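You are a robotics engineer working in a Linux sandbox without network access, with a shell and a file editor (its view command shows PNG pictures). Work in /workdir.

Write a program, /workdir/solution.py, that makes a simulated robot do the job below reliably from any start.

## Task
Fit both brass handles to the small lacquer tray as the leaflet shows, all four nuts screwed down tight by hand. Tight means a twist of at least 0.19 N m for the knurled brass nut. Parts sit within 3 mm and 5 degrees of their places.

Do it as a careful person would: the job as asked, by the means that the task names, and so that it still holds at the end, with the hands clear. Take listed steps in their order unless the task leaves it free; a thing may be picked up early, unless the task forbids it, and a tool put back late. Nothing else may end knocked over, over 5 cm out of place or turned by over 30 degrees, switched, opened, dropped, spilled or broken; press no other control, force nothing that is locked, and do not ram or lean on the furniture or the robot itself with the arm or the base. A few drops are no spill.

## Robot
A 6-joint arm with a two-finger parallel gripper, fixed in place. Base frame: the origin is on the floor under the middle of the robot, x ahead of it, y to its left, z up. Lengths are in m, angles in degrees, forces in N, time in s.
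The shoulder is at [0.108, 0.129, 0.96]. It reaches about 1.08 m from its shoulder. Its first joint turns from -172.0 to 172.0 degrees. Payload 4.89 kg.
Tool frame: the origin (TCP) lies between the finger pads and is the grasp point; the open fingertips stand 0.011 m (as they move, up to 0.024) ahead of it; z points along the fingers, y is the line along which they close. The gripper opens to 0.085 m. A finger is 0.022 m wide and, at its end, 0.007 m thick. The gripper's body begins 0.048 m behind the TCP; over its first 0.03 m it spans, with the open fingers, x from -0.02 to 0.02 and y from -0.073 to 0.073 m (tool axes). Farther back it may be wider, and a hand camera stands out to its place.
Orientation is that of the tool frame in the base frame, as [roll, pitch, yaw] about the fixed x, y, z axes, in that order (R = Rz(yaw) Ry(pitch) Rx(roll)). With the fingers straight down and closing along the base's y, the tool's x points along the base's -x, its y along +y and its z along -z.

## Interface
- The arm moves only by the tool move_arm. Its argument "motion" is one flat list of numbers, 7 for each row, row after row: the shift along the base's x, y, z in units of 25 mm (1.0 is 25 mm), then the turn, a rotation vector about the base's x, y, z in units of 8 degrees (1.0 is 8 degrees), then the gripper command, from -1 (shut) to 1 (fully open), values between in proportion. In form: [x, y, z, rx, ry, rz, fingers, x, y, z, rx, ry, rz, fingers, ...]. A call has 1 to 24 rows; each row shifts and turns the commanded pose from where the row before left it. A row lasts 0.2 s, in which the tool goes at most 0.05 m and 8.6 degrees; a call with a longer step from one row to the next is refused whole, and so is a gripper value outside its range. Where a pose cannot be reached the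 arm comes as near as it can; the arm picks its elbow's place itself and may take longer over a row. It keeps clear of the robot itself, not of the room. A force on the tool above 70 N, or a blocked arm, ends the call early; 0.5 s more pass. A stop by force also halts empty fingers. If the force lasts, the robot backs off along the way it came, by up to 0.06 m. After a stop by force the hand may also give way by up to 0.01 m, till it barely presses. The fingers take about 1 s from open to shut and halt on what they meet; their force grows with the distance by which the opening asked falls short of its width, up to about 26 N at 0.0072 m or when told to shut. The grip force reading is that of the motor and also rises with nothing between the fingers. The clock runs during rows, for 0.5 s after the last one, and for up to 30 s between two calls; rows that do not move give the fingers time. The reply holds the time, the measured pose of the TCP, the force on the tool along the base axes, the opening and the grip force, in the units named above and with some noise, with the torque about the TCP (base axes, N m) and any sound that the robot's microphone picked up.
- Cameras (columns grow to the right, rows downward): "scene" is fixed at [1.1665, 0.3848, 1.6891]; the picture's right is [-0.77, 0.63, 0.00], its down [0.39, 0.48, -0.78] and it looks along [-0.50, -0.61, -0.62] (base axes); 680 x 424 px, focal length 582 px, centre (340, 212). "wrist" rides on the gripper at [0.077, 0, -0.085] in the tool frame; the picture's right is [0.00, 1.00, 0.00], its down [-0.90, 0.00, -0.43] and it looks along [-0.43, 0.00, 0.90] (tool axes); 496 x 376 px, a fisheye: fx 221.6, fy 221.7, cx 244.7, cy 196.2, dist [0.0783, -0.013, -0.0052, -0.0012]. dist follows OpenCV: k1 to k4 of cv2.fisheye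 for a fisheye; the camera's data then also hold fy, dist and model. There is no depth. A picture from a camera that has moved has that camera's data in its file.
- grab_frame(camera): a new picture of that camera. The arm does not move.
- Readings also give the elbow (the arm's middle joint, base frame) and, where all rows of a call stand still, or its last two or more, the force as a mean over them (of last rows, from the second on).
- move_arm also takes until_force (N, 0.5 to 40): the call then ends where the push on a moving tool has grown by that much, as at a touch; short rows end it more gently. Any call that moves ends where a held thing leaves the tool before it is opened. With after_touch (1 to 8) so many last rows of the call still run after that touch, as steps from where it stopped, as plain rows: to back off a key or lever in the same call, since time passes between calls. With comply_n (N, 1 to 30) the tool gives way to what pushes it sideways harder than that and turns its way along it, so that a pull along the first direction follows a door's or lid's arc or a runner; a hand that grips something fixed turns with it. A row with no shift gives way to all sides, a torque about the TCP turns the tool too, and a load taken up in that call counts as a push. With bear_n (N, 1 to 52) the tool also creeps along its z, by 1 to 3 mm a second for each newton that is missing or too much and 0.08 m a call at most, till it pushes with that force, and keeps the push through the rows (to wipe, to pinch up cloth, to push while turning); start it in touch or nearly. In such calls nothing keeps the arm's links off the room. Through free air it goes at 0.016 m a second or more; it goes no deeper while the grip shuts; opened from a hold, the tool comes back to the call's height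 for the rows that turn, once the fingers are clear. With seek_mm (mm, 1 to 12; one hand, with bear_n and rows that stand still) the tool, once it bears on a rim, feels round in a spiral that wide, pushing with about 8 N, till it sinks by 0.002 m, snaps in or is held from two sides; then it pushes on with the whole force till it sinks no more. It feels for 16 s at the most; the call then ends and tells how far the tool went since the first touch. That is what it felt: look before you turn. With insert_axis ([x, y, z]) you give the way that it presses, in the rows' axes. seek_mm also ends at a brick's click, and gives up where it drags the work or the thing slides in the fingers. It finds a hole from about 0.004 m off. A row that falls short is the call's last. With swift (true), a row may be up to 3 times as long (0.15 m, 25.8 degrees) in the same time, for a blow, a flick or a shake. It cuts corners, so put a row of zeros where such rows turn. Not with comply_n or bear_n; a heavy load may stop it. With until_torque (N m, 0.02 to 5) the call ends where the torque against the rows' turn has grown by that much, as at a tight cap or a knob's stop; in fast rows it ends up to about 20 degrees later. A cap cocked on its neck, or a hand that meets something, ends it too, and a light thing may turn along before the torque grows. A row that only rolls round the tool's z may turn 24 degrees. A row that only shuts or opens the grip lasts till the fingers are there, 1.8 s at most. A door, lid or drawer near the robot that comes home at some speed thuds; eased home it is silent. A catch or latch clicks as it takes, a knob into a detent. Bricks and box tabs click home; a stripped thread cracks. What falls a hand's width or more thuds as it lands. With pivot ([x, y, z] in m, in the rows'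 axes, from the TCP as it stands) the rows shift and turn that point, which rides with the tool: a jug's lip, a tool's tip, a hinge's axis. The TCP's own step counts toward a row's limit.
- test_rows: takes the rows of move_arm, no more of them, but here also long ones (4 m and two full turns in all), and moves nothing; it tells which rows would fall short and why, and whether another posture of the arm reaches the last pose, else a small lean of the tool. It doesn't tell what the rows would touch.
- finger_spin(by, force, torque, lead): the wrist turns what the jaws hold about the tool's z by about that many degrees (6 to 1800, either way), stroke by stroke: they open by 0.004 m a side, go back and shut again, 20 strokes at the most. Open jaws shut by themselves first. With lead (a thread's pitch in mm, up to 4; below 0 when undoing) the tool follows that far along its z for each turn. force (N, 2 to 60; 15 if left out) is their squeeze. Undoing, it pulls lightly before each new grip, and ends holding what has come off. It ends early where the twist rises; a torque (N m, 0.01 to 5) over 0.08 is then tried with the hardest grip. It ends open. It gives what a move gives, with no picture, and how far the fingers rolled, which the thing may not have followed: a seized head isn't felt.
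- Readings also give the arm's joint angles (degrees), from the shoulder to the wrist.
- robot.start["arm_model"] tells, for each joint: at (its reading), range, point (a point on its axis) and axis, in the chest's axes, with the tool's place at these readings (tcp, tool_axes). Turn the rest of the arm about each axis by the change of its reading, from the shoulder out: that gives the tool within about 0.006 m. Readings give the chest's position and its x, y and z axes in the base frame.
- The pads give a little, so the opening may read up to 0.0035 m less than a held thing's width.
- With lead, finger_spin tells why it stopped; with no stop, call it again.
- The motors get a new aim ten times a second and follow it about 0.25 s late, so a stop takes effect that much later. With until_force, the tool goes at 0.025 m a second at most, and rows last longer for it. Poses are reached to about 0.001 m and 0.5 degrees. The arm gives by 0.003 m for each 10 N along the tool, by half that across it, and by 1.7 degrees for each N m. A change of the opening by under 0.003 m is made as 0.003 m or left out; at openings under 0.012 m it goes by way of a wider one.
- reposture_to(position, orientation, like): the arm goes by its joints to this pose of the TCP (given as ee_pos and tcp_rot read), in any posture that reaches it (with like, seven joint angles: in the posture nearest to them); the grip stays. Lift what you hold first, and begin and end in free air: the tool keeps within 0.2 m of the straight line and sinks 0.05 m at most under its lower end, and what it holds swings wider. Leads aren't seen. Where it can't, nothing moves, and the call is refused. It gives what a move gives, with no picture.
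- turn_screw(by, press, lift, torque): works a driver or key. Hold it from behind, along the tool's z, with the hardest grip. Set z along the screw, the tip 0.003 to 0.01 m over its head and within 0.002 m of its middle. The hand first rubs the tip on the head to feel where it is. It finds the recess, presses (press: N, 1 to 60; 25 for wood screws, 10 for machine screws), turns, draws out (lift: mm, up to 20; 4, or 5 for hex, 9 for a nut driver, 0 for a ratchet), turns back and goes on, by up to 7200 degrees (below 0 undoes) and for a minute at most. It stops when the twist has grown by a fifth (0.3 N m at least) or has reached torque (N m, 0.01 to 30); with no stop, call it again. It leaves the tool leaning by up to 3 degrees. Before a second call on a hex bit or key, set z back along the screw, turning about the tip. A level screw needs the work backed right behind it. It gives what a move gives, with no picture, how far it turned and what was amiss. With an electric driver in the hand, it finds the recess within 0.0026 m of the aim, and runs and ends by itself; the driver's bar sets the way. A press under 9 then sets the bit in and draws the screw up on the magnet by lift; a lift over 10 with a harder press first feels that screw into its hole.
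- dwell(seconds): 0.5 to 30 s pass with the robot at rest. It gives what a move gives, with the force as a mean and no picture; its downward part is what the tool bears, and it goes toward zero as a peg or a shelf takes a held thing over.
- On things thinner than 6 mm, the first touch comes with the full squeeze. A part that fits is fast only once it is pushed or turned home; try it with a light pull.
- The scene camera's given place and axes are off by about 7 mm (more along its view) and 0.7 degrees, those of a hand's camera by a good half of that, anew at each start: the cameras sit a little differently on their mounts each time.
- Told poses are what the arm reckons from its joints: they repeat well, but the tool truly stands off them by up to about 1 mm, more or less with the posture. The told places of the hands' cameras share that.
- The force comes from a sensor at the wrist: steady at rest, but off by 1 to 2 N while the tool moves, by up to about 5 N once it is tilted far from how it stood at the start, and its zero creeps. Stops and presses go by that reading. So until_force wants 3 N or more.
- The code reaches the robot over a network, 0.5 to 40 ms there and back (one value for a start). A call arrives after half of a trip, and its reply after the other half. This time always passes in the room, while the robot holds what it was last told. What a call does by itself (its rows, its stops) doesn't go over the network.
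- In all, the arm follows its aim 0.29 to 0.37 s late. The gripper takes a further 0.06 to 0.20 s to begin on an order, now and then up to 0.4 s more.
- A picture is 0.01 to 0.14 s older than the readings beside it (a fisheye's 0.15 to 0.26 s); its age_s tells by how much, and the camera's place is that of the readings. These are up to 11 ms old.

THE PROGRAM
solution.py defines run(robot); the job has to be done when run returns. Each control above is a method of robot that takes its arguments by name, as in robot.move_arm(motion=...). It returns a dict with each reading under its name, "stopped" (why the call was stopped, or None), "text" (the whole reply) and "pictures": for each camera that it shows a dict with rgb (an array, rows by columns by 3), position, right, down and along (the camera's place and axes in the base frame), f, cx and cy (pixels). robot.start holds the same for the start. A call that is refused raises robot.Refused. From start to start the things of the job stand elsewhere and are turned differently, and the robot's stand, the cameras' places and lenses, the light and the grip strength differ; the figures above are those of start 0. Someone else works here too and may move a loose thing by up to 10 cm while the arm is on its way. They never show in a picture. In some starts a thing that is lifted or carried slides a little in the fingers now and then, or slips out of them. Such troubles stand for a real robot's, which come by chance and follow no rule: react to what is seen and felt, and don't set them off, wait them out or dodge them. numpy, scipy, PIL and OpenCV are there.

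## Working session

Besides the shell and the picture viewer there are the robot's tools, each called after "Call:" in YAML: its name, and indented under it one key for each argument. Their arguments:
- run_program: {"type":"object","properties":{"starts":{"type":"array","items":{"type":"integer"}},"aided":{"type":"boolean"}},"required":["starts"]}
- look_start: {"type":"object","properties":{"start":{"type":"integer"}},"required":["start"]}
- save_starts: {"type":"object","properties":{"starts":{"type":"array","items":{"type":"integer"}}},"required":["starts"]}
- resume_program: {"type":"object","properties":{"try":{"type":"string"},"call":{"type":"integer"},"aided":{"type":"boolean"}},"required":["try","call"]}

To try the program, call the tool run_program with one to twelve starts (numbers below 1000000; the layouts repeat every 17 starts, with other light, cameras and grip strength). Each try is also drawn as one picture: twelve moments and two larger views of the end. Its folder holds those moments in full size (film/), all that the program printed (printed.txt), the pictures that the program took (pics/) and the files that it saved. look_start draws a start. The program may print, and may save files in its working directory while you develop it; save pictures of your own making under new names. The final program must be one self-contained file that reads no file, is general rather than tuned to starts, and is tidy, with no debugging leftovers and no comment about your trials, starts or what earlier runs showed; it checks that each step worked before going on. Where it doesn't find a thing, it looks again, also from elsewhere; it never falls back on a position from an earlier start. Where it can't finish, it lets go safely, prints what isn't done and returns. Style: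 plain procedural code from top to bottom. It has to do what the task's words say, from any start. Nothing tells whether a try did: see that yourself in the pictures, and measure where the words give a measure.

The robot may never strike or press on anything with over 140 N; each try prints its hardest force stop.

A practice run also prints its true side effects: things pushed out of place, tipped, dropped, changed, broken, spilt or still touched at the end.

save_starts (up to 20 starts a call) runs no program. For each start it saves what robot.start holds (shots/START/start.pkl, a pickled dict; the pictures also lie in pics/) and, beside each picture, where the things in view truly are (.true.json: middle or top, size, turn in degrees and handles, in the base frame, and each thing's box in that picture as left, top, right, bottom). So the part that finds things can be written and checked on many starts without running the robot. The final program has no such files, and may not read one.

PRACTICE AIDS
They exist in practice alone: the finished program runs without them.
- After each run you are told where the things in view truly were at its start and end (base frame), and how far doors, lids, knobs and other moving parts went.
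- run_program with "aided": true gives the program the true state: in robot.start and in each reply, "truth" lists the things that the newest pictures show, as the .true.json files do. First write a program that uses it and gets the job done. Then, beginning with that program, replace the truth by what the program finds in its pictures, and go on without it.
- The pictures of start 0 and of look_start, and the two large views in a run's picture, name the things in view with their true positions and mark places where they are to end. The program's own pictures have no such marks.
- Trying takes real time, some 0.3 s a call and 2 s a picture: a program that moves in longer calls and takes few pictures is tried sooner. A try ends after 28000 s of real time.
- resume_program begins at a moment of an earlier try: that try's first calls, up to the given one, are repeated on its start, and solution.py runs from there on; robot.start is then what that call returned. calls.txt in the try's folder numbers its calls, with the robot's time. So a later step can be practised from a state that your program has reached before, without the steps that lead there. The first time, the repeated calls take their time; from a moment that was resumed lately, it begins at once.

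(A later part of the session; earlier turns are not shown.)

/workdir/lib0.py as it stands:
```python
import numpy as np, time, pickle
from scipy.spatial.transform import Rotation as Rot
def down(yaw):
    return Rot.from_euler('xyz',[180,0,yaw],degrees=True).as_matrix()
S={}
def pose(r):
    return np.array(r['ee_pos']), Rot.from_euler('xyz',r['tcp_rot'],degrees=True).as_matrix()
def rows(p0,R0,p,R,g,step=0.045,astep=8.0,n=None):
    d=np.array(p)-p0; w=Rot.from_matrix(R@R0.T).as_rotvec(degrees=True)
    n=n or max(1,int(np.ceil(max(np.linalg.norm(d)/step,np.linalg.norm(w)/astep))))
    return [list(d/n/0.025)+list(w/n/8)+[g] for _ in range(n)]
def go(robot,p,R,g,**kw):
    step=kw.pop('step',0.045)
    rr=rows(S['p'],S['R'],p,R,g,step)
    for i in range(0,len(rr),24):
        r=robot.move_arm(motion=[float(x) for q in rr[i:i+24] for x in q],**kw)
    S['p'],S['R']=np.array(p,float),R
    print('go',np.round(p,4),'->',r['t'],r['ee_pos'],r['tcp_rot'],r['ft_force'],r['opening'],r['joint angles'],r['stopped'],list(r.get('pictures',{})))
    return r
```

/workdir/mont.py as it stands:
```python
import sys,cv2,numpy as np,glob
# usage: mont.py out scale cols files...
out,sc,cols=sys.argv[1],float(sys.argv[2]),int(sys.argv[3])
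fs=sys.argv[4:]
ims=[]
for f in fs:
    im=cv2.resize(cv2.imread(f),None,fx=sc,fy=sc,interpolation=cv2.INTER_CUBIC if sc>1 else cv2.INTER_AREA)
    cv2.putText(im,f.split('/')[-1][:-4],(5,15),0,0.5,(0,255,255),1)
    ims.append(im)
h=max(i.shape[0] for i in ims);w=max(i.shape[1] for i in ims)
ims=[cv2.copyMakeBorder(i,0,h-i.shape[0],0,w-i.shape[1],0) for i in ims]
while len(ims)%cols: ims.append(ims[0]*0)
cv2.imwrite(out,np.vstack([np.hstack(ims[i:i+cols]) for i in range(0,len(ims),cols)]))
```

View /workdir/a.png

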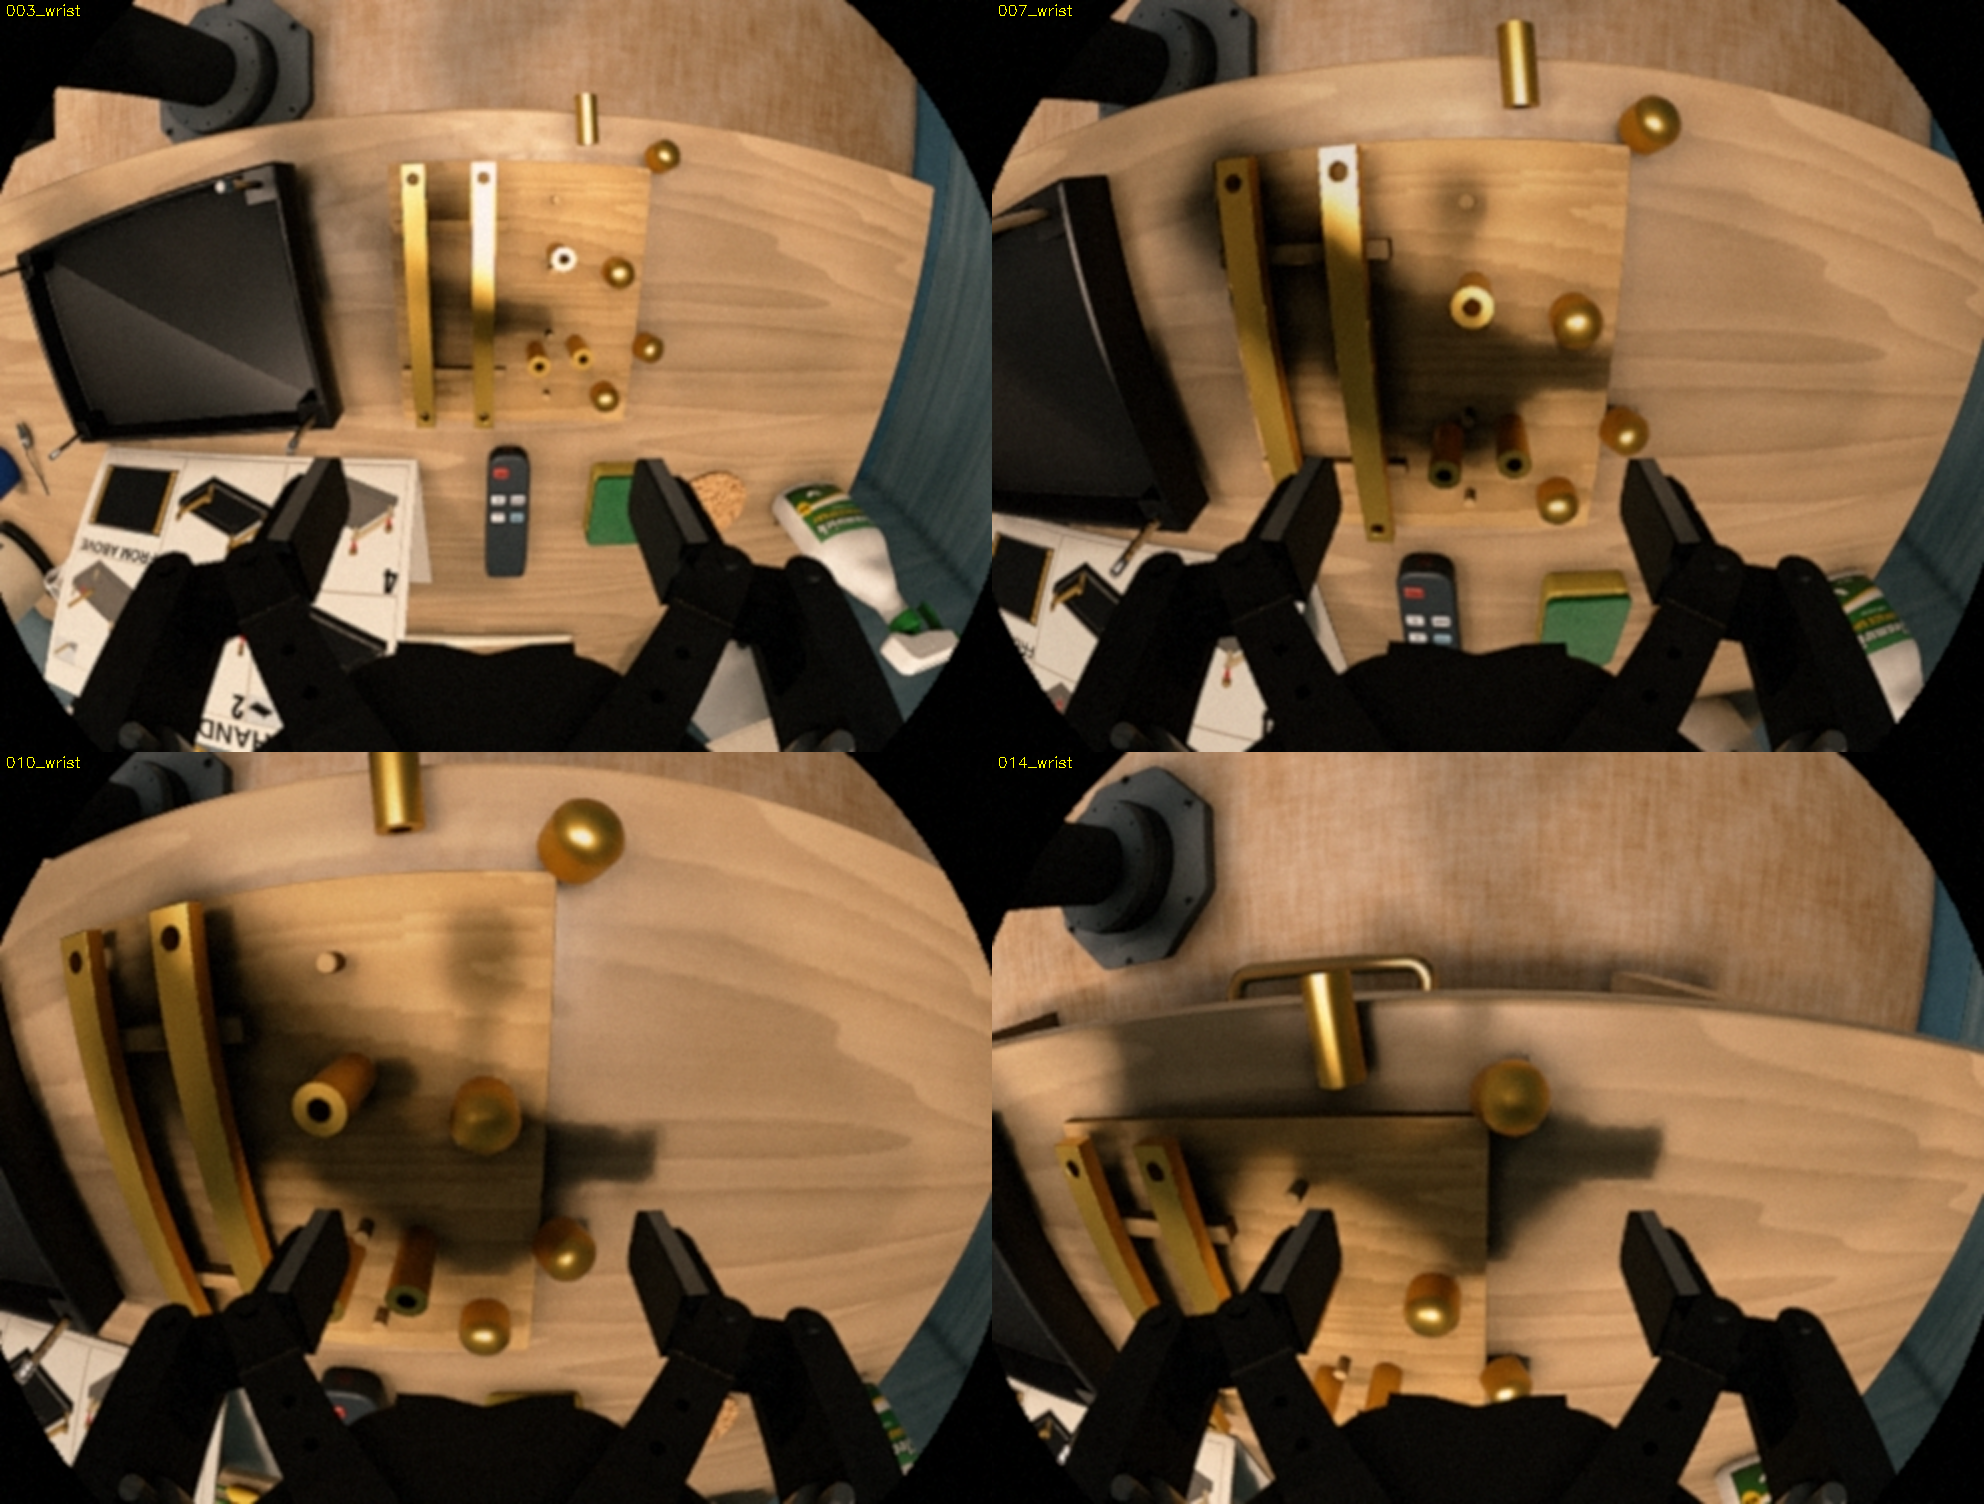

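View /workdir/b.png

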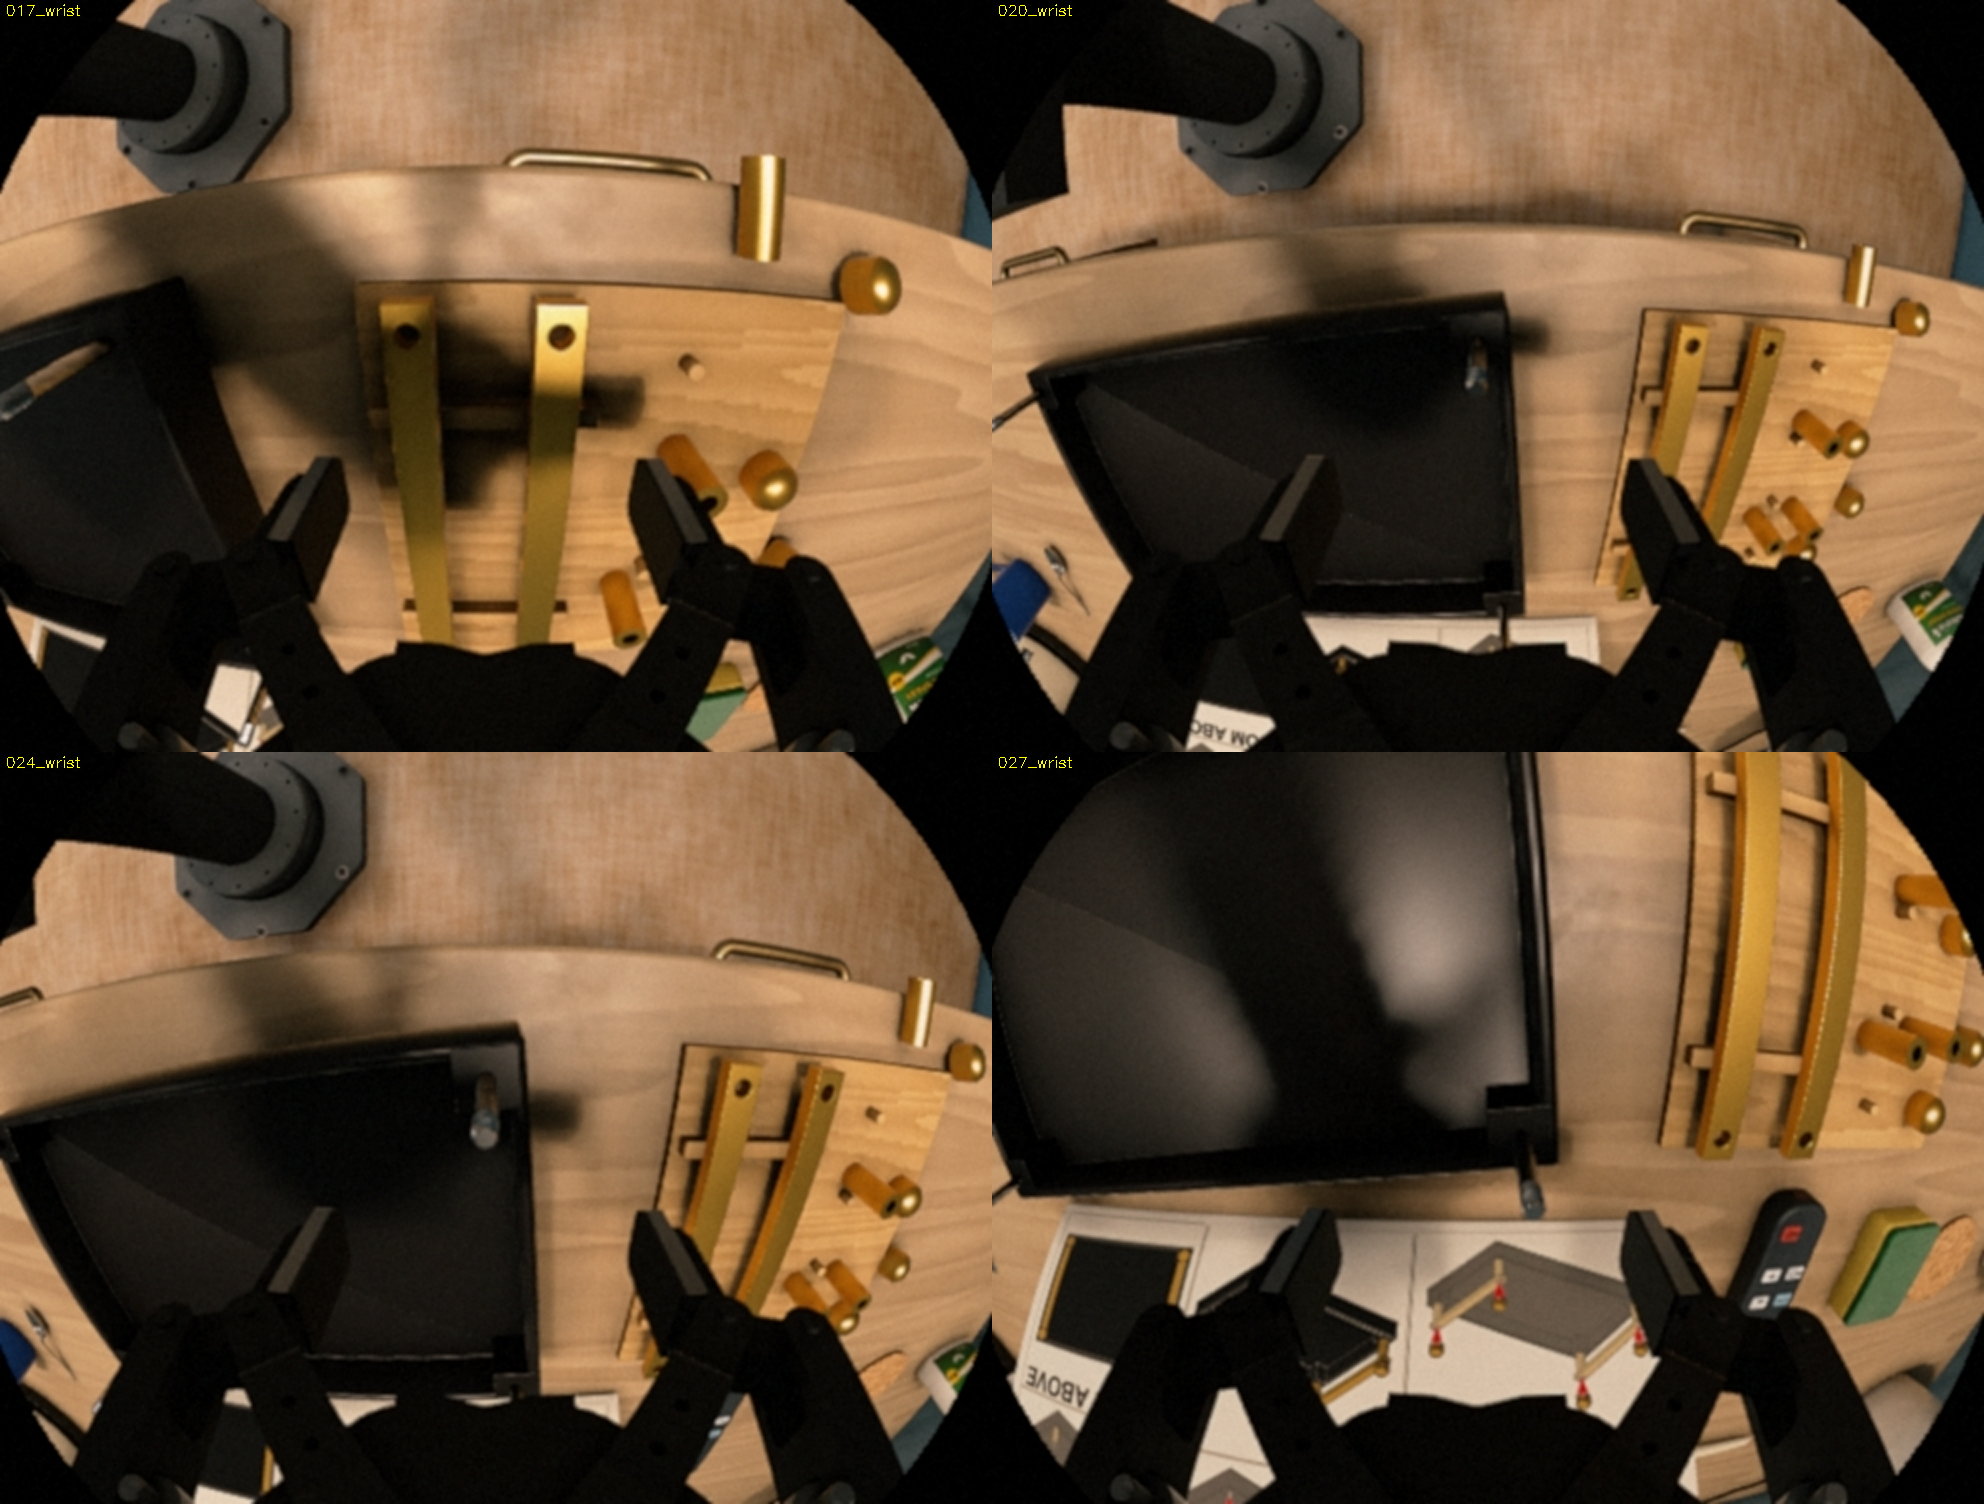

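View /workdir/c.png

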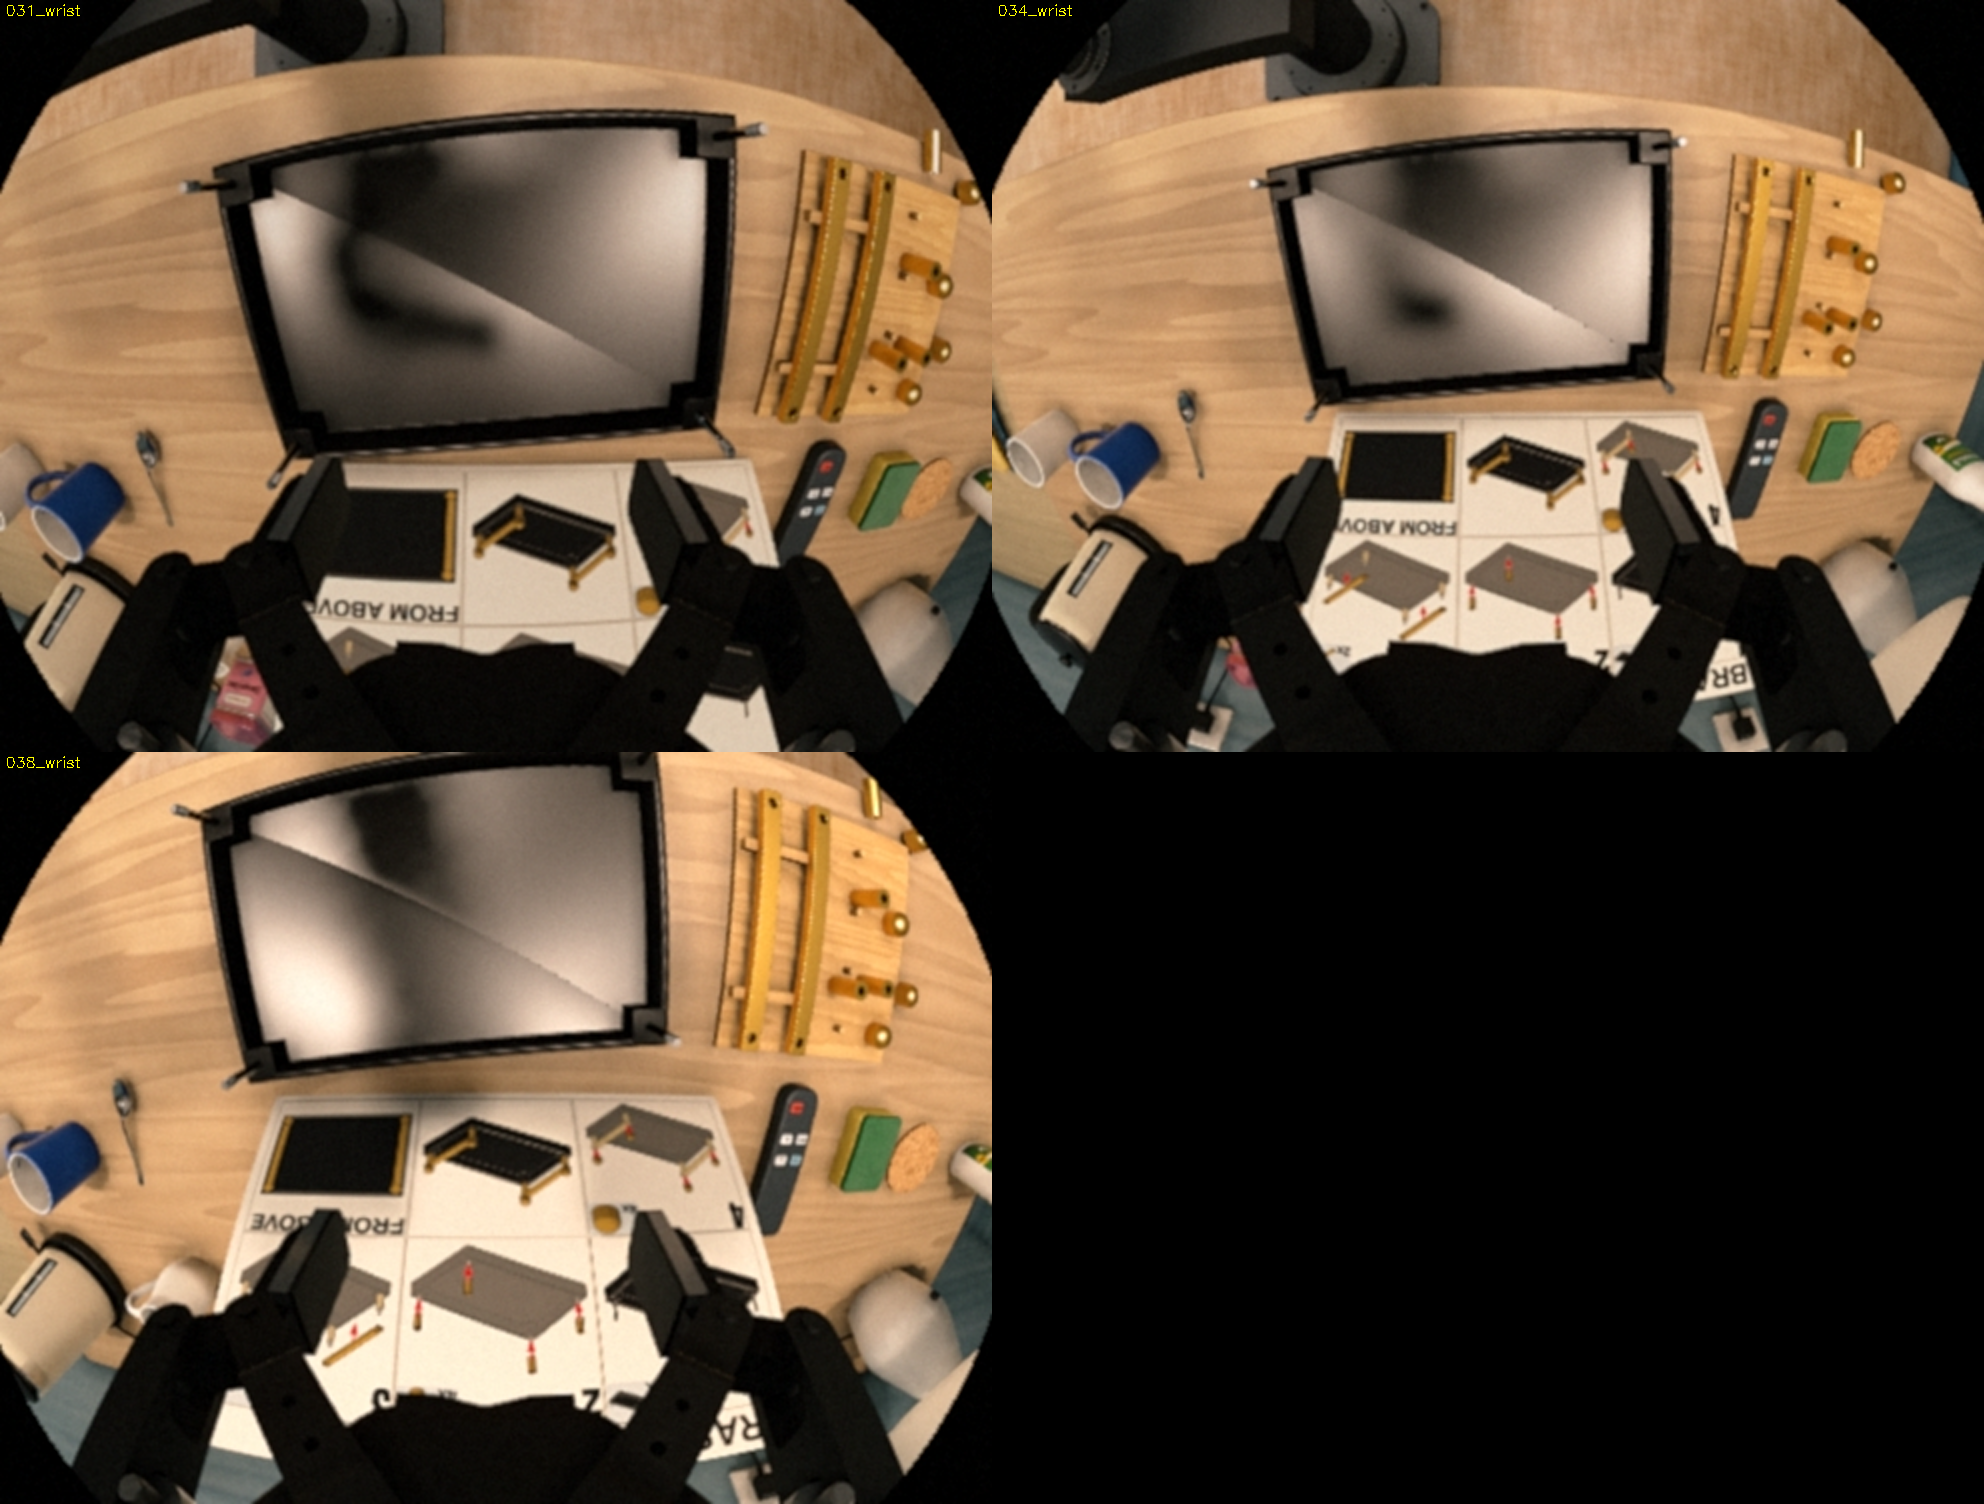

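```bash
cd /workdir
python3 -c "
import pickle,numpy as np
from scipy.spatial.transform import Rotation as Rot
for s in range(17):
    d=pickle.load(open(f'shots/{s}/start.pkl','rb'));p=d['pictures']['wrist']
    R=Rot.from_euler('xyz',d['tcp_rot'],degrees=True).as_matrix()
    print(s,np.round(R.T@(p['position']-d['ee_pos']),4),np.round(R.T@p['along'],4),np.round(R.T@p['right'],4),p['f'],p['cx'],p['cy'],p['dist'])
"
cat lib0.py > solution.py; cat >> solution.py <<'EOF'
def run(robot):
    S['p'],S['R']=pose(robot.start)
    T=robot.start['truth']
    tray=[t for t in T if 'lacquer' in t['name']][0]
    bars=[t for t in T if 'handle bar' in t['name']]
    tc=np.array(tray['centre']); bc=np.mean([b['centre'] for b in bars],0)
    u=bc-tc;u[2]=0;u/=np.linalg.norm(u)
    ang=round(np.degrees(np.arctan2(u[1],u[0]))/90)*90
    u=np.array([np.cos(np.radians(ang)),np.sin(np.radians(ang)),0]); v=np.array([-u[1],u[0],0])
    y0=ang+90
    log=[]
    cur=[180.0]
    def view(tag,p,yaw,g=1,tilt=0):
        # go in steps so that the wrist does not cross its gap
        R=down(yaw)@Rot.from_euler('y',tilt,degrees=True).as_matrix()
        while abs(yaw-cur[0])>120:
            cur[0]+=np.sign(yaw-cur[0])*90
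            go(robot,S['p'],down(cur[0]),g)
        cur[0]=yaw
        r=go(robot,p,R,g)
        r=robot.dwell(seconds=0.5)
        S['p'],S['R']=pose(r)
        q=robot.grab_frame(camera='wrist')
        log.append(dict(tag=tag,pic=q['pictures']['wrist'],r={k:r[k] for k in ('ee_pos','tcp_rot','opening','joint angles')},truth=q['truth']))
    c=bc+0.09*u
    go(robot,[S['p'][0],S['p'][1],1.1],S['R'],1)
    view('high',[c[0],c[1],1.1],y0)
    for dy,h in [(-70,0.94),(0,0.92),(80,0.94),(160,0.92)]:
        y=y0+dy; x=down(y)[:,0]
        p=c+0.0*x
        view('survey',[p[0],p[1],h],y)
    view('tiltv',[c[0],c[1],0.92],y0,tilt=20)
    view('shut',[c[0],c[1],0.88],y0,g=-1); view('shut',[c[0],c[1],0.88],y0,g=-1)
    view('half',[c[0],c[1],0.88],y0,g=0);
    for t in T:
        if t['name'] in('brass post','knurled brass nut'):
            q=np.array(t['centre'])
            for dy in (-45,45):
                y=y0+dy; x=down(y)[:,0]
                p=q-0.015*x
                view('part',[p[0],p[1],0.86],y)
    view('bars',[bc[0],bc[1],0.90],y0)
    go(robot,[bc[0],bc[1],0.96],down(y0),1)
    view('tray',[tc[0],tc[1],1.05],y0)
    view('tray',[tc[0],tc[1],1.0],y0+90)
    a=np.radians(tray['yaw']); e1=np.array([np.cos(a),np.sin(a),0]); e2=np.array([-e1[1],e1[0],0])
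    for sx,sy in((1,1),(1,-1),(-1,-1),(-1,1)):
        q=tc+sx*.163*e1+sy*.103*e2
        for dy in (-45,45):
            view('stud',[q[0],q[1],0.91],y0+dy)
    pickle.dump(dict(log=log,start=robot.start),open('log.pkl','wb'))
EOF
sed -i "s/^    print('go'.*$/    if r['stopped']: print('go',p,r['text'])/" solution.py
```

```text
0 [ 0.0765 -0.0001 -0.0846] [-4.318e-01  5.000e-04  9.020e-01] [ 1.e-04  1.e+00 -6.e-04] 221.6 244.7 196.2 [ 0.0783 -0.013  -0.0052 -0.0012]
1 [ 0.0772  0.0004 -0.0843] [-4.304e-01  5.000e-04  9.026e-01] [ 7.e-04  1.e+00 -2.e-04] 221.6 244.7 196.2 [ 0.0783 -0.013  -0.0052 -0.0012]
2 [ 0.077   0.0004 -0.0843] [-4.306e-01  1.000e-04  9.026e-01] [-8.e-04  1.e+00 -4.e-04] 221.6 244.7 196.2 [ 0.0783 -0.013  -0.0052 -0.0012]
3 [ 0.0773  0.0006 -0.0844] [-4.303e-01  8.000e-04  9.027e-01] [-1.e-04  1.e+00 -8.e-04] 221.6 244.7 196.2 [ 0.0783 -0.013  -0.0052 -0.0012]
4 [ 0.0764  0.0004 -0.0844] [-0.4296 -0.001   0.903 ] [-7.e-04  1.e+00  8.e-04] 221.6 244.7 196.2 [ 0.0783 -0.013  -0.0052 -0.0012]
5 [ 0.0764  0.0003 -0.0845] [-0.4295  0.0014  0.9031] [ 1.0e-04  1.0e+00 -1.4e-03] 221.6 244.7 196.2 [ 0.0783 -0.013  -0.0052 -0.0012]
6 [ 0.0765 -0.0002 -0.0846] [-4.315e-01  8.000e-04  9.021e-01] [ 6.e-04  1.e+00 -7.e-04] 221.6 244.7 196.2 [ 0.0783 -0.013  -0.0052 -0.0012]
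7 [ 0.077  -0.0005 -0.0844] [-0.4298 -0.0012  0.9029] [-4.0e-04  1.0e+00  1.1e-03] 221.6 244.7 196.2 [ 0.0783 -0.013  -0.0052 -0.0012]
8 [ 0.0768 -0.0004 -0.0841] [-0.4317  0.0018  0.902 ] [-2.0e-04  1.0e+00 -2.1e-03] 221.6 244.7 196.2 [ 0.0783 -0.013  -0.0052 -0.0012]
9 [ 0.0749 -0.0002 -0.0798] [-4.315e-01 -3.000e-04  9.021e-01] [-1.4e-03  1.0e+00 -4.0e-04] 221.6 244.7 196.2 [ 0.0783 -0.013  -0.0052 -0.0012]
10 [ 0.0764 -0.0003 -0.0845] [-0.4312  0.0014  0.9023] [ 1.3e-03  1.0e+00 -9.0e-04] 221.6 244.7 196.2 [ 0.0783 -0.013  -0.0052 -0.0012]
11 [ 0.0764 -0.0005 -0.0846] [-0.4313  0.0016  0.9022] [ 0.0014  1.     -0.001 ] 221.6 244.7 196.2 [ 0.0783 -0.013  -0.0052 -0.0012]
12 [ 0.0769 -0.0004 -0.0844] [-0.4288  0.      0.9035] [-1.2e-03  1.0e+00 -6.0e-04] 221.6 244.7 196.2 [ 0.0783 -0.013  -0.0052 -0.0012]
13 [ 0.077   0.0006 -0.0845] [-4.297e-01 -5.000e-04  9.030e-01] [-2.3e-03  1.0e+00 -6.0e-04] 221.6 244.7 196.2 [ 0.0783 -0.013  -0.0052 -0.0012]
14 [ 0.0773 -0.0001 -0.0844] [-4.294e-01  5.000e-04  9.031e-01] [-2.e-04  1.e+00 -6.e-04] 221.6 244.7 196.2 [ 0.0783 -0.013  -0.0052 -0.0012]
15 [ 0.0772 -0.0003 -0.0846] [-4.300e-01  8.000e-04  9.028e-01] [ 1.e-03  1.e+00 -4.e-04] 221.6 244.7 196.2 [ 0.0783 -0.013  -0.0052 -0.0012]
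16 [ 0.0768  0.0005 -0.0845] [-4.303e-01 -4.000e-04  9.027e-01] [5.e-04 1.e+00 7.e-04] 221.6 244.7 196.2 [ 0.0783 -0.013  -0.0052 -0.0012]
```

Call:
run_program:
  starts: [0,2,14]
  aided: true

```text
start 0: the program ran to its end; ended at 143 s after 112 calls; force stops 0; side effects: none; picture: runs/004_start0/film.png
truly, at the start (base frame, m): small lacquer tray middle [0.326, -0.442, 0.809], turned -175.0 degrees; brass post middle [0.737, -0.47, 0.788], turned 90.0 degrees; brass post middle [0.737, -0.279, 0.768], turned 5.0 degrees; brass post middle [0.716, -0.389, 0.788], turned 35.0 degrees; brass post middle [0.701, -0.477, 0.788], turned 56.0 degrees; brass handle bar middle [0.655, -0.432, 0.783], turned 180.0 degrees; brass handle bar middle [0.601, -0.432, 0.783], turned 180.0 degrees; knurled brass nut middle [0.801, -0.303, 0.775], turned 25.0 degrees; knurled brass nut middle [0.768, -0.403, 0.78], turned 0.0 degrees; knurled brass nut middle [0.806, -0.471, 0.775], turned -157.0 degrees; knurled brass nut middle [0.768, -0.519, 0.78], turned 0.0 degrees
truly, at the end (base frame, m): small lacquer tray middle [0.326, -0.442, 0.809], turned -175.0 degrees; brass post middle [0.737, -0.47, 0.788], turned 90.0 degrees; brass post middle [0.737, -0.279, 0.768], turned 5.0 degrees; brass post middle [0.716, -0.389, 0.788], turned 35.0 degrees; brass post middle [0.701, -0.477, 0.788], turned 56.0 degrees; brass handle bar middle [0.655, -0.432, 0.783], turned 180.0 degrees; brass handle bar middle [0.601, -0.432, 0.783], turned 180.0 degrees; knurled brass nut middle [0.801, -0.303, 0.775], turned 25.0 degrees; knurled brass nut middle [0.768, -0.403, 0.78], turned 0.0 degrees; knurled brass nut middle [0.806, -0.471, 0.775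], turned -157.0 degrees; knurled brass nut middle [0.768, -0.519, 0.78], turned 0.0 degrees; tray leaflet middle [0.377, -0.696, 0.893], turned -180.0 degrees; remote power key middle [0.672, -0.6, 0.784], slid to -0.0 (shut 0.0, open 0.002); remote louder key middle [0.67, -0.634, 0.784], slid to -0.0 (shut 0.0, open 0.002); remote channel key middle [0.69, -0.634, 0.784], slid to -0.0 (shut 0.0, open 0.002); handle parts board middle [0.685, -0.432, 0.77], turned 180.0 degrees
truly, parts that move: left table drawer slides from 0 (shut) to 330 (open) mm: 0 at the start, 0 to 0 on the way, 0 at the end; remote power key slides from 0 (shut) to 2 (open) mm: -0 at the start, -0 to -0 on the way, -0 at the end; remote channel key slides from 0 (shut) to 2 (open) mm: -0 at the start, -0 to -0 on the way, -0 at the end; remote louder key slides from 0 (shut) to 2 (open) mm: -0 at the start, -0 to -0 on the way, -0 at the end; remote mute key slides from 0 (shut) to 2 (open) mm: -0 at the start, -0 to -0 on the way, -0 at the end; remote quieter key slides from 0 (shut) to 2 (open) mm: -0 at the start, -0 to -0 on the way, -0 at the end; right table drawer slides from 0 (shut) to 330 (open) mm: 0 at the start, 0 to 0 on the way, 0 at the end

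start 2: the program ran to its end; ended at 139 s after 112 calls; force stops 0; side effects: none; picture: runs/004_start2/film.png
truly, at the start (base frame, m): small lacquer tray middle [0.195, -0.495, 0.809], turned 8.0 degrees; brass post middle [0.555, -0.353, 0.78], turned 74.0 degrees; brass post middle [0.58, -0.458, 0.788], turned -135.0 degrees; brass post middle [0.544, -0.447, 0.788], turned -171.0 degrees; brass post middle [0.56, -0.596, 0.788], turned 79.0 degrees; brass handle bar middle [0.505, -0.482, 0.783], turned -180.0 degrees; brass handle bar middle [0.451, -0.482, 0.783], turned -180.0 degrees; knurled brass nut middle [0.653, -0.355, 0.772], turned -90.0 degrees; knurled brass nut middle [0.618, -0.453, 0.78], turned 0.0 degrees; knurled brass nut middle [0.618, -0.511, 0.78], turned 0.0 degrees; knurled brass nut middle [0.627, -0.64, 0.773], turned -177.0 degrees; tray leaflet middle [0.261, -0.753, 0.893], turned -179.0 degrees
truly, at the end (base frame, m): small lacquer tray middle [0.195, -0.495, 0.809], turned 8.0 degrees; brass post middle [0.56, -0.596, 0.788], turned 79.0 degrees; brass handle bar middle [0.505, -0.482, 0.783], turned -180.0 degrees; brass handle bar middle [0.451, -0.482, 0.783], turned -180.0 degrees; knurled brass nut middle [0.627, -0.64, 0.773], turned -177.0 degrees; teaspoon middle [-0.19, -0.69, 0.767], turned 80.0 degrees; tray leaflet middle [0.261, -0.753, 0.893], turned -179.0 degrees
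truly, parts that move: left table drawer slides from 0 (shut) to 330 (open) mm: 0 at the start, 0 to 0 on the way, 0 at the end; remote channel key slides from 0 (shut) to 2 (open) mm: -0 at the start, -0 to -0 on the way, -0 at the end; remote louder key slides from 0 (shut) to 2 (open) mm: -0 at the start, -0 to -0 on the way, -0 at the end; remote mute key slides from 0 (shut) to 2 (open) mm: -0 at the start, -0 to -0 on the way, -0 at the end; remote quieter key slides from 0 (shut) to 2 (open) mm: -0 at the start, -0 to -0 on the way, -0 at the end; remote power key slides from 0 (shut) to 2 (open) mm: -0 at the start, -0 to -0 on the way, -0 at the end

start 14: the program ran to its end; ended at 133 s after 112 calls; force stops 0; side effects: none; picture: runs/004_start14/film.png
truly, at the start (base frame, m): small lacquer tray middle [0.167, -0.436, 0.809], turned -175.0 degrees; brass post middle [0.582, -0.368, 0.788], turned 175.0 degrees; brass post middle [0.569, -0.415, 0.788], turned -155.0 degrees; brass post middle [0.671, -0.342, 0.768], turned 91.0 degrees; brass post middle [0.563, -0.519, 0.788], turned 0.0 degrees; brass handle bar middle [0.505, -0.432, 0.783], turned 180.0 degrees; brass handle bar middle [0.451, -0.432, 0.783], turned 180.0 degrees; knurled brass nut middle [0.574, -0.303, 0.776], turned 0.0 degrees; knurled brass nut middle [0.618, -0.403, 0.78], turned 0.0 degrees; knurled brass nut middle [0.582, -0.481, 0.78], turned -111.0 degrees; knurled brass nut middle [0.667, -0.514, 0.773], turned -110.0 degrees; handle parts board middle [0.535, -0.432, 0.77], turned -180.0 degrees
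truly, at the end (base frame, m): small lacquer tray middle [0.167, -0.436, 0.809], turned -175.0 degrees; brass post middle [0.582, -0.368, 0.788], turned 175.0 degrees; brass post middle [0.569, -0.415, 0.788], turned -155.0 degrees; brass post middle [0.671, -0.342, 0.768], turned 91.0 degrees; brass post middle [0.563, -0.519, 0.788], turned 0.0 degrees; brass handle bar middle [0.505, -0.432, 0.783], turned 180.0 degrees; brass handle bar middle [0.451, -0.432, 0.783], turned 180.0 degrees; knurled brass nut middle [0.574, -0.303, 0.776], turned 0.0 degrees; knurled brass nut middle [0.618, -0.403, 0.78], turned 0.0 degrees; knurled brass nut middle [0.582, -0.481, 0.78], turned -111.0 degrees; knurled brass nut middle [0.667, -0.514, 0.773], turned -110.0 degrees; remote power key middle [0.522, -0.6, 0.784], slid to -0.0 (shut 0.0, open 0.002); remote louder key middle [0.52, -0.634, 0.784], slid to -0.0 (shut 0.0, open 0.002); remote quieter key middle [0.52, -0.658, 0.784], slid to -0.0 (shut 0.0, open 0.002); handle parts board middle [0.535, -0.432, 0.77], turned -180.0 degrees; remote channel key middle [0.54, -0.634, 0.784], slid to -0.0 (shut 0.0, open 0.002)
truly, parts that move: remote power key slides from 0 (shut) to 2 (open) mm: -0 at the start, -0 to -0 on the way, -0 at the end; remote channel key slides from 0 (shut) to 2 (open) mm: -0 at the start, -0 to -0 on the way, -0 at the end; remote louder key slides from 0 (shut) to 2 (open) mm: -0 at the start, -0 to -0 on the way, -0 at the end; remote mute key slides from 0 (shut) to 2 (open) mm: -0 at the start, -0 to -0 on the way, -0 at the end; left table drawer slides from 0 (shut) to 330 (open) mm: 0 at the start, 0 to 0 on the way, 0 at the end; remote quieter key slides from 0 (shut) to 2 (open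) mm: -0 at the start, -0 to -0 on the way, -0 at the end; right table drawer slides from 0 (shut) to 330 (open) mm: 0 at the start, 0 to 0 on the way, 0 at the end
```

```bash
cd /workdir; ls runs runs/*start14; df -h . | tail -1; du -sh runs/*
```

```text
runs:
002_start0
003_start0
004_start0
004_start14
004_start2

runs/004_start14:
calls.txt
film
film.png
log.pkl
pics
printed.txt
solution.py
/dev/vda        252G  1.5G   80G   2% /
6.7M	runs/002_start0
9.1M	runs/003_start0
37M	runs/004_start0
37M	runs/004_start14
37M	runs/004_start2
```

```bash
cd /workdir; cat > geo.py <<'EOF'
import numpy as np, cv2, pickle
from scipy.spatial.transform import Rotation as Rot
from scipy.optimize import least_squares
def mkcam(p,corr=None):
    R=np.column_stack([p['right'],p['down'],p['along']]); u,_,vt=np.linalg.svd(R); R=u@vt
    c=dict(pos=np.array(p['position'],float),R=R,f=p['f'],fy=p.get('fy',p['f']),cx=p['cx'],cy=p['cy'],k=p.get('dist'),rgb=p['rgb'])
    return c if corr is None else shifted(c,corr)
def shifted(c,x):
    d=dict(c); d['pos']=c['pos']+c['R']@x[:3]; d['R']=c['R']@Rot.from_rotvec(x[3:6]).as_matrix()
    if len(x)>6: d['f']=c['f']*(1+x[6]); d['fy']=c['fy']*(1+x[6])
    return d
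def project(c,P):
    q=(np.asarray(P)-c['pos'])@c['R']
    if c['k'] is None: s=1/np.maximum(q[...,2],1e-6)
    else:
        r=np.hypot(q[...,0],q[...,1])+1e-12; t=np.minimum(np.arctan2(r,q[...,2]),1.4); t2=t*t; k=c['k']
        s=t*(1+t2*(k[0]+t2*(k[1]+t2*(k[2]+t2*k[3]))))/r
    return np.stack([c['cx']+c['f']*s*q[...,0],c['cy']+c['fy']*s*q[...,1]],-1)
def rays(c,uv):
    uv=np.asarray(uv,float); x=(uv[...,0]-c['cx'])/c['f']; y=(uv[...,1]-c['cy'])/c['fy']
    d=np.hypot(x,y)+1e-12
    if c['k'] is None: t=np.arctan(d)
    else:
        t=d.copy(); k=c['k']
        for _ in range(8):
            t2=t*t; t=d/(1+t2*(k[0]+t2*(k[1]+t2*(k[2]+t2*k[3]))))
    return np.stack([np.sin(t)*x/d,np.sin(t)*y/d,np.cos(t)],-1)@c['R'].T
def hit(c,uv,z):
    d=rays(c,uv); return c['pos']+d*((z-c['pos'][2])/d[...,2])[...,None]
def topview(c,img,ctr,half,res,z,interp=cv2.INTER_LINEAR):
    n=int(2*half/res); g=(np.arange(n)-(n-1)/2)*res
    X,Y=np.meshgrid(ctr[0]+g,ctr[1]-g)
    uv=project(c,np.stack([X,Y,np.full_like(X,z)],-1)).astype(np.float32)
    return cv2.remap(img,uv[...,0],uv[...,1],interp),uv
def load(d):
    return pickle.load(open(f'{d}/log.pkl','rb'))
def toolpose(r):
    return np.array(r['ee_pos']),Rot.from_euler('xyz',r['tcp_rot'],degrees=True).as_matrix()
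EOF
cat > ba.py <<'EOF'
from geo import *
import sys,itertools,time
def matches(cams,ctr,z=0.765,half=0.36,res=0.001):
    sift=cv2.SIFT_create(contrastThreshold=0.01)
    F=[]
    for c in cams:
        g=cv2.cvtColor(c['rgb'],cv2.COLOR_RGB2GRAY)
        top,uv=topview(c,g,ctr,half,res,z,cv2.INTER_CUBIC)
        ok=(np.hypot(uv[...,0]-c['cx'],uv[...,1]-c['cy'])<235)&(uv[...,1]>6)&(uv[...,1]<222)&(uv[...,0]>6)&(uv[...,0]<490)
        ok|=(abs(uv[...,0]-c['cx'])<55)&(uv[...,1]<305)&(uv[...,1]>6)
        kp=sift.detect(top,ok.astype(np.uint8))
        kp=list({(round(k.pt[0],1),round(k.pt[1],1)):k for k in kp}.values())
        for k in kp:k.angle=0
        kp,de=sift.compute(top,kp)
        pt=np.array([k.pt for k in kp],np.float32)
        px=cv2.remap(uv,pt[None,:,0],pt[None,:,1],cv2.INTER_LINEAR)[0]
        F.append((pt,px,de))
    M=[]
    for a,b in itertools.combinations(range(len(cams)),2):
        m=cv2.BFMatcher(crossCheck=True).match(F[a][2],F[b][2])
        m=[x for x in m if x.distance<200]
        ia=np.array([x.queryIdx for x in m],int); ib=np.array([x.trainIdx for x in m],int)
        if len(ia)==0: continue
        ok=np.linalg.norm(F[a][0][ia]-F[b][0][ib],axis=1)*res<0.04
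        M.append((a,b,F[a][1][ia[ok]],F[b][1][ib[ok]]))
    return M
def epi(x,cams,M):
    cs=[shifted(c,x) for c in cams]; out=[];H=[]
    for a,b,pa,pb in M:
        ra,rb=rays(cs[a],pa),rays(cs[b],pb); t=cs[b]['pos']-cs[a]['pos']
        n=np.cross(ra,rb); nn=np.linalg.norm(n,axis=1)
        s=np.einsum('ij,ij->i',np.cross(t,rb),n)/nn**2; u=np.einsum('ij,ij->i',np.cross(t,ra),n)/nn**2
        out.append((n@t)/nn/np.hypot(s,u)*221); H.append(cs[a]['pos']+s[:,None]*ra)
    return np.concatenate(out),np.concatenate(H)
def solve(cams,M,nf=6):
    x=np.zeros(nf); sig=np.array([.004]*3+[.008]*3+[.005])[:nf]
    for sc in (2,0.7,0.3):
        r=least_squares(lambda x:np.r_[epi(x,cams,M)[0],0.1*x/sig],x,loss='cauchy',f_scale=sc,x_scale=sig); x=r.x
    return x,r
if __name__=='__main__':
  for d in sys.argv[1:]:
    L=load(d)['log']
    ct=[ (toolpose(l['r'])[1].T@(l['pic']['position']-toolpose(l['r'])[0]))*1000 for l in L]
    print(d,'cam in tool',np.mean(ct,0).round(2),np.std(ct,0).round(2))
    for tags,nf in ((('survey',),6),(('survey','high','tiltv'),6),(('survey','high','tiltv'),7),(('part','bars'),6),(('survey','high','tiltv','part','bars'),7)):
        cams=[mkcam(l['pic']) for l in L if l['tag'] in tags]
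        t0=time.time()
        M=matches(cams,L[2]['r']['ee_pos'])
        x,r=solve(cams,M,nf); e,H=epi(x,cams,M); ok=abs(e)<0.6
        h=H[ok,2]; hh,ed=np.histogram(h,np.arange(.745,.785,.001))
        print(tags,len(e),ok.sum(),'t(tool)',(np.array([[0,-.902,-.431],[1,0,0],[0,-.431,.902]])@x[:3]*1000).round(2),'rot',np.degrees(x[3:6]).round(2),x[6:].round(4),'mad',np.median(abs(e)).round(2),'z',ed[hh.argmax()].round(3),round(time.time()-t0,1))
EOF
python3 ba.py runs/004_start0 runs/004_start2 runs/004_start14
```

```text
runs/004_start0 cam in tool [ 76.84   0.2  -84.56] [0.27 0.17 0.17]
('survey',) 380 223 t(tool) [ 2.49  0.19 -1.05] rot [ 0.18  0.06 -1.02] [] mad 0.43 z 0.755 1.2
('survey', 'high', 'tiltv') 711 404 t(tool) [ 1.27  1.72 -8.65] rot [ 0.04 -0.4  -0.14] [] mad 0.46 z 0.768 1.7
('survey', 'high', 'tiltv') 711 404 t(tool) [  2.37   1.65 -12.42] rot [ 0.15 -0.36 -0.23] [0.0139] mad 0.46 z 0.77 1.8
('part', 'bars') 4182 2658 t(tool) [  2.19   1.57 -16.64] rot [ 0.02 -0.41 -0.15] [] mad 0.32 z 0.773 7.2
('survey', 'high', 'tiltv', 'part', 'bars') 8070 4931 t(tool) [ 2.56  1.4  -9.87] rot [-0.05 -0.36 -0.13] [0.0015] mad 0.37 z 0.767 13.4
runs/004_start2 cam in tool [ 7.708e+01 -7.000e-02 -8.453e+01] [0.18 0.35 0.11]
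('survey',) 612 414 t(tool) [ 0.74  2.74 -4.14] rot [ 0.07  0.02 -0.12] [] mad 0.27 z 0.759 1.4
('survey', 'high', 'tiltv') 1362 839 t(tool) [  0.27   2.68 -10.29] rot [ 0.03  0.02 -0.06] [] mad 0.35 z 0.767 2.8
('survey', 'high', 'tiltv') 1362 841 t(tool) [  0.94   2.64 -12.27] rot [ 0.07  0.03 -0.1 ] [0.0064] mad 0.34 z 0.767 2.9
('part', 'bars') 5537 3824 t(tool) [ 0.32  2.27 -6.45] rot [ 0.02  0.05 -0.07] [] mad 0.24 z 0.762 11.7
('survey', 'high', 'tiltv', 'part', 'bars') 12190 8112 t(tool) [  0.43   2.13 -10.81] rot [ 0.02  0.09 -0.08] [0.0013] mad 0.28 z 0.766 21.8
runs/004_start14 cam in tool [ 76.81  -0.28 -84.51] [0.22 0.22 0.17]
('survey',) 461 261 t(tool) [-1.91  1.82 -1.81] rot [-0.4   0.    0.01] [] mad 0.44 z 0.758 1.4
('survey', 'high', 'tiltv') 928 507 t(tool) [-2.96  2.41 -4.08] rot [-0.43 -0.21  0.46] [] mad 0.48 z 0.764 2.4
('survey', 'high', 'tiltv') 928 514 t(tool) [-2.59  2.45 -5.15] rot [-0.4  -0.22  0.47] [0.0038] mad 0.49 z 0.765 2.9
('part', 'bars') 4136 2598 t(tool) [-2.58  1.82 -7.69] rot [-0.42 -0.1   0.33] [] mad 0.32 z 0.767 10.1
('survey', 'high', 'tiltv', 'part', 'bars') 8957 5458 t(tool) [-2.56  1.9  -5.07] rot [-0.44 -0.12  0.34] [-0.0009] mad 0.37 z 0.765 24.5
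```

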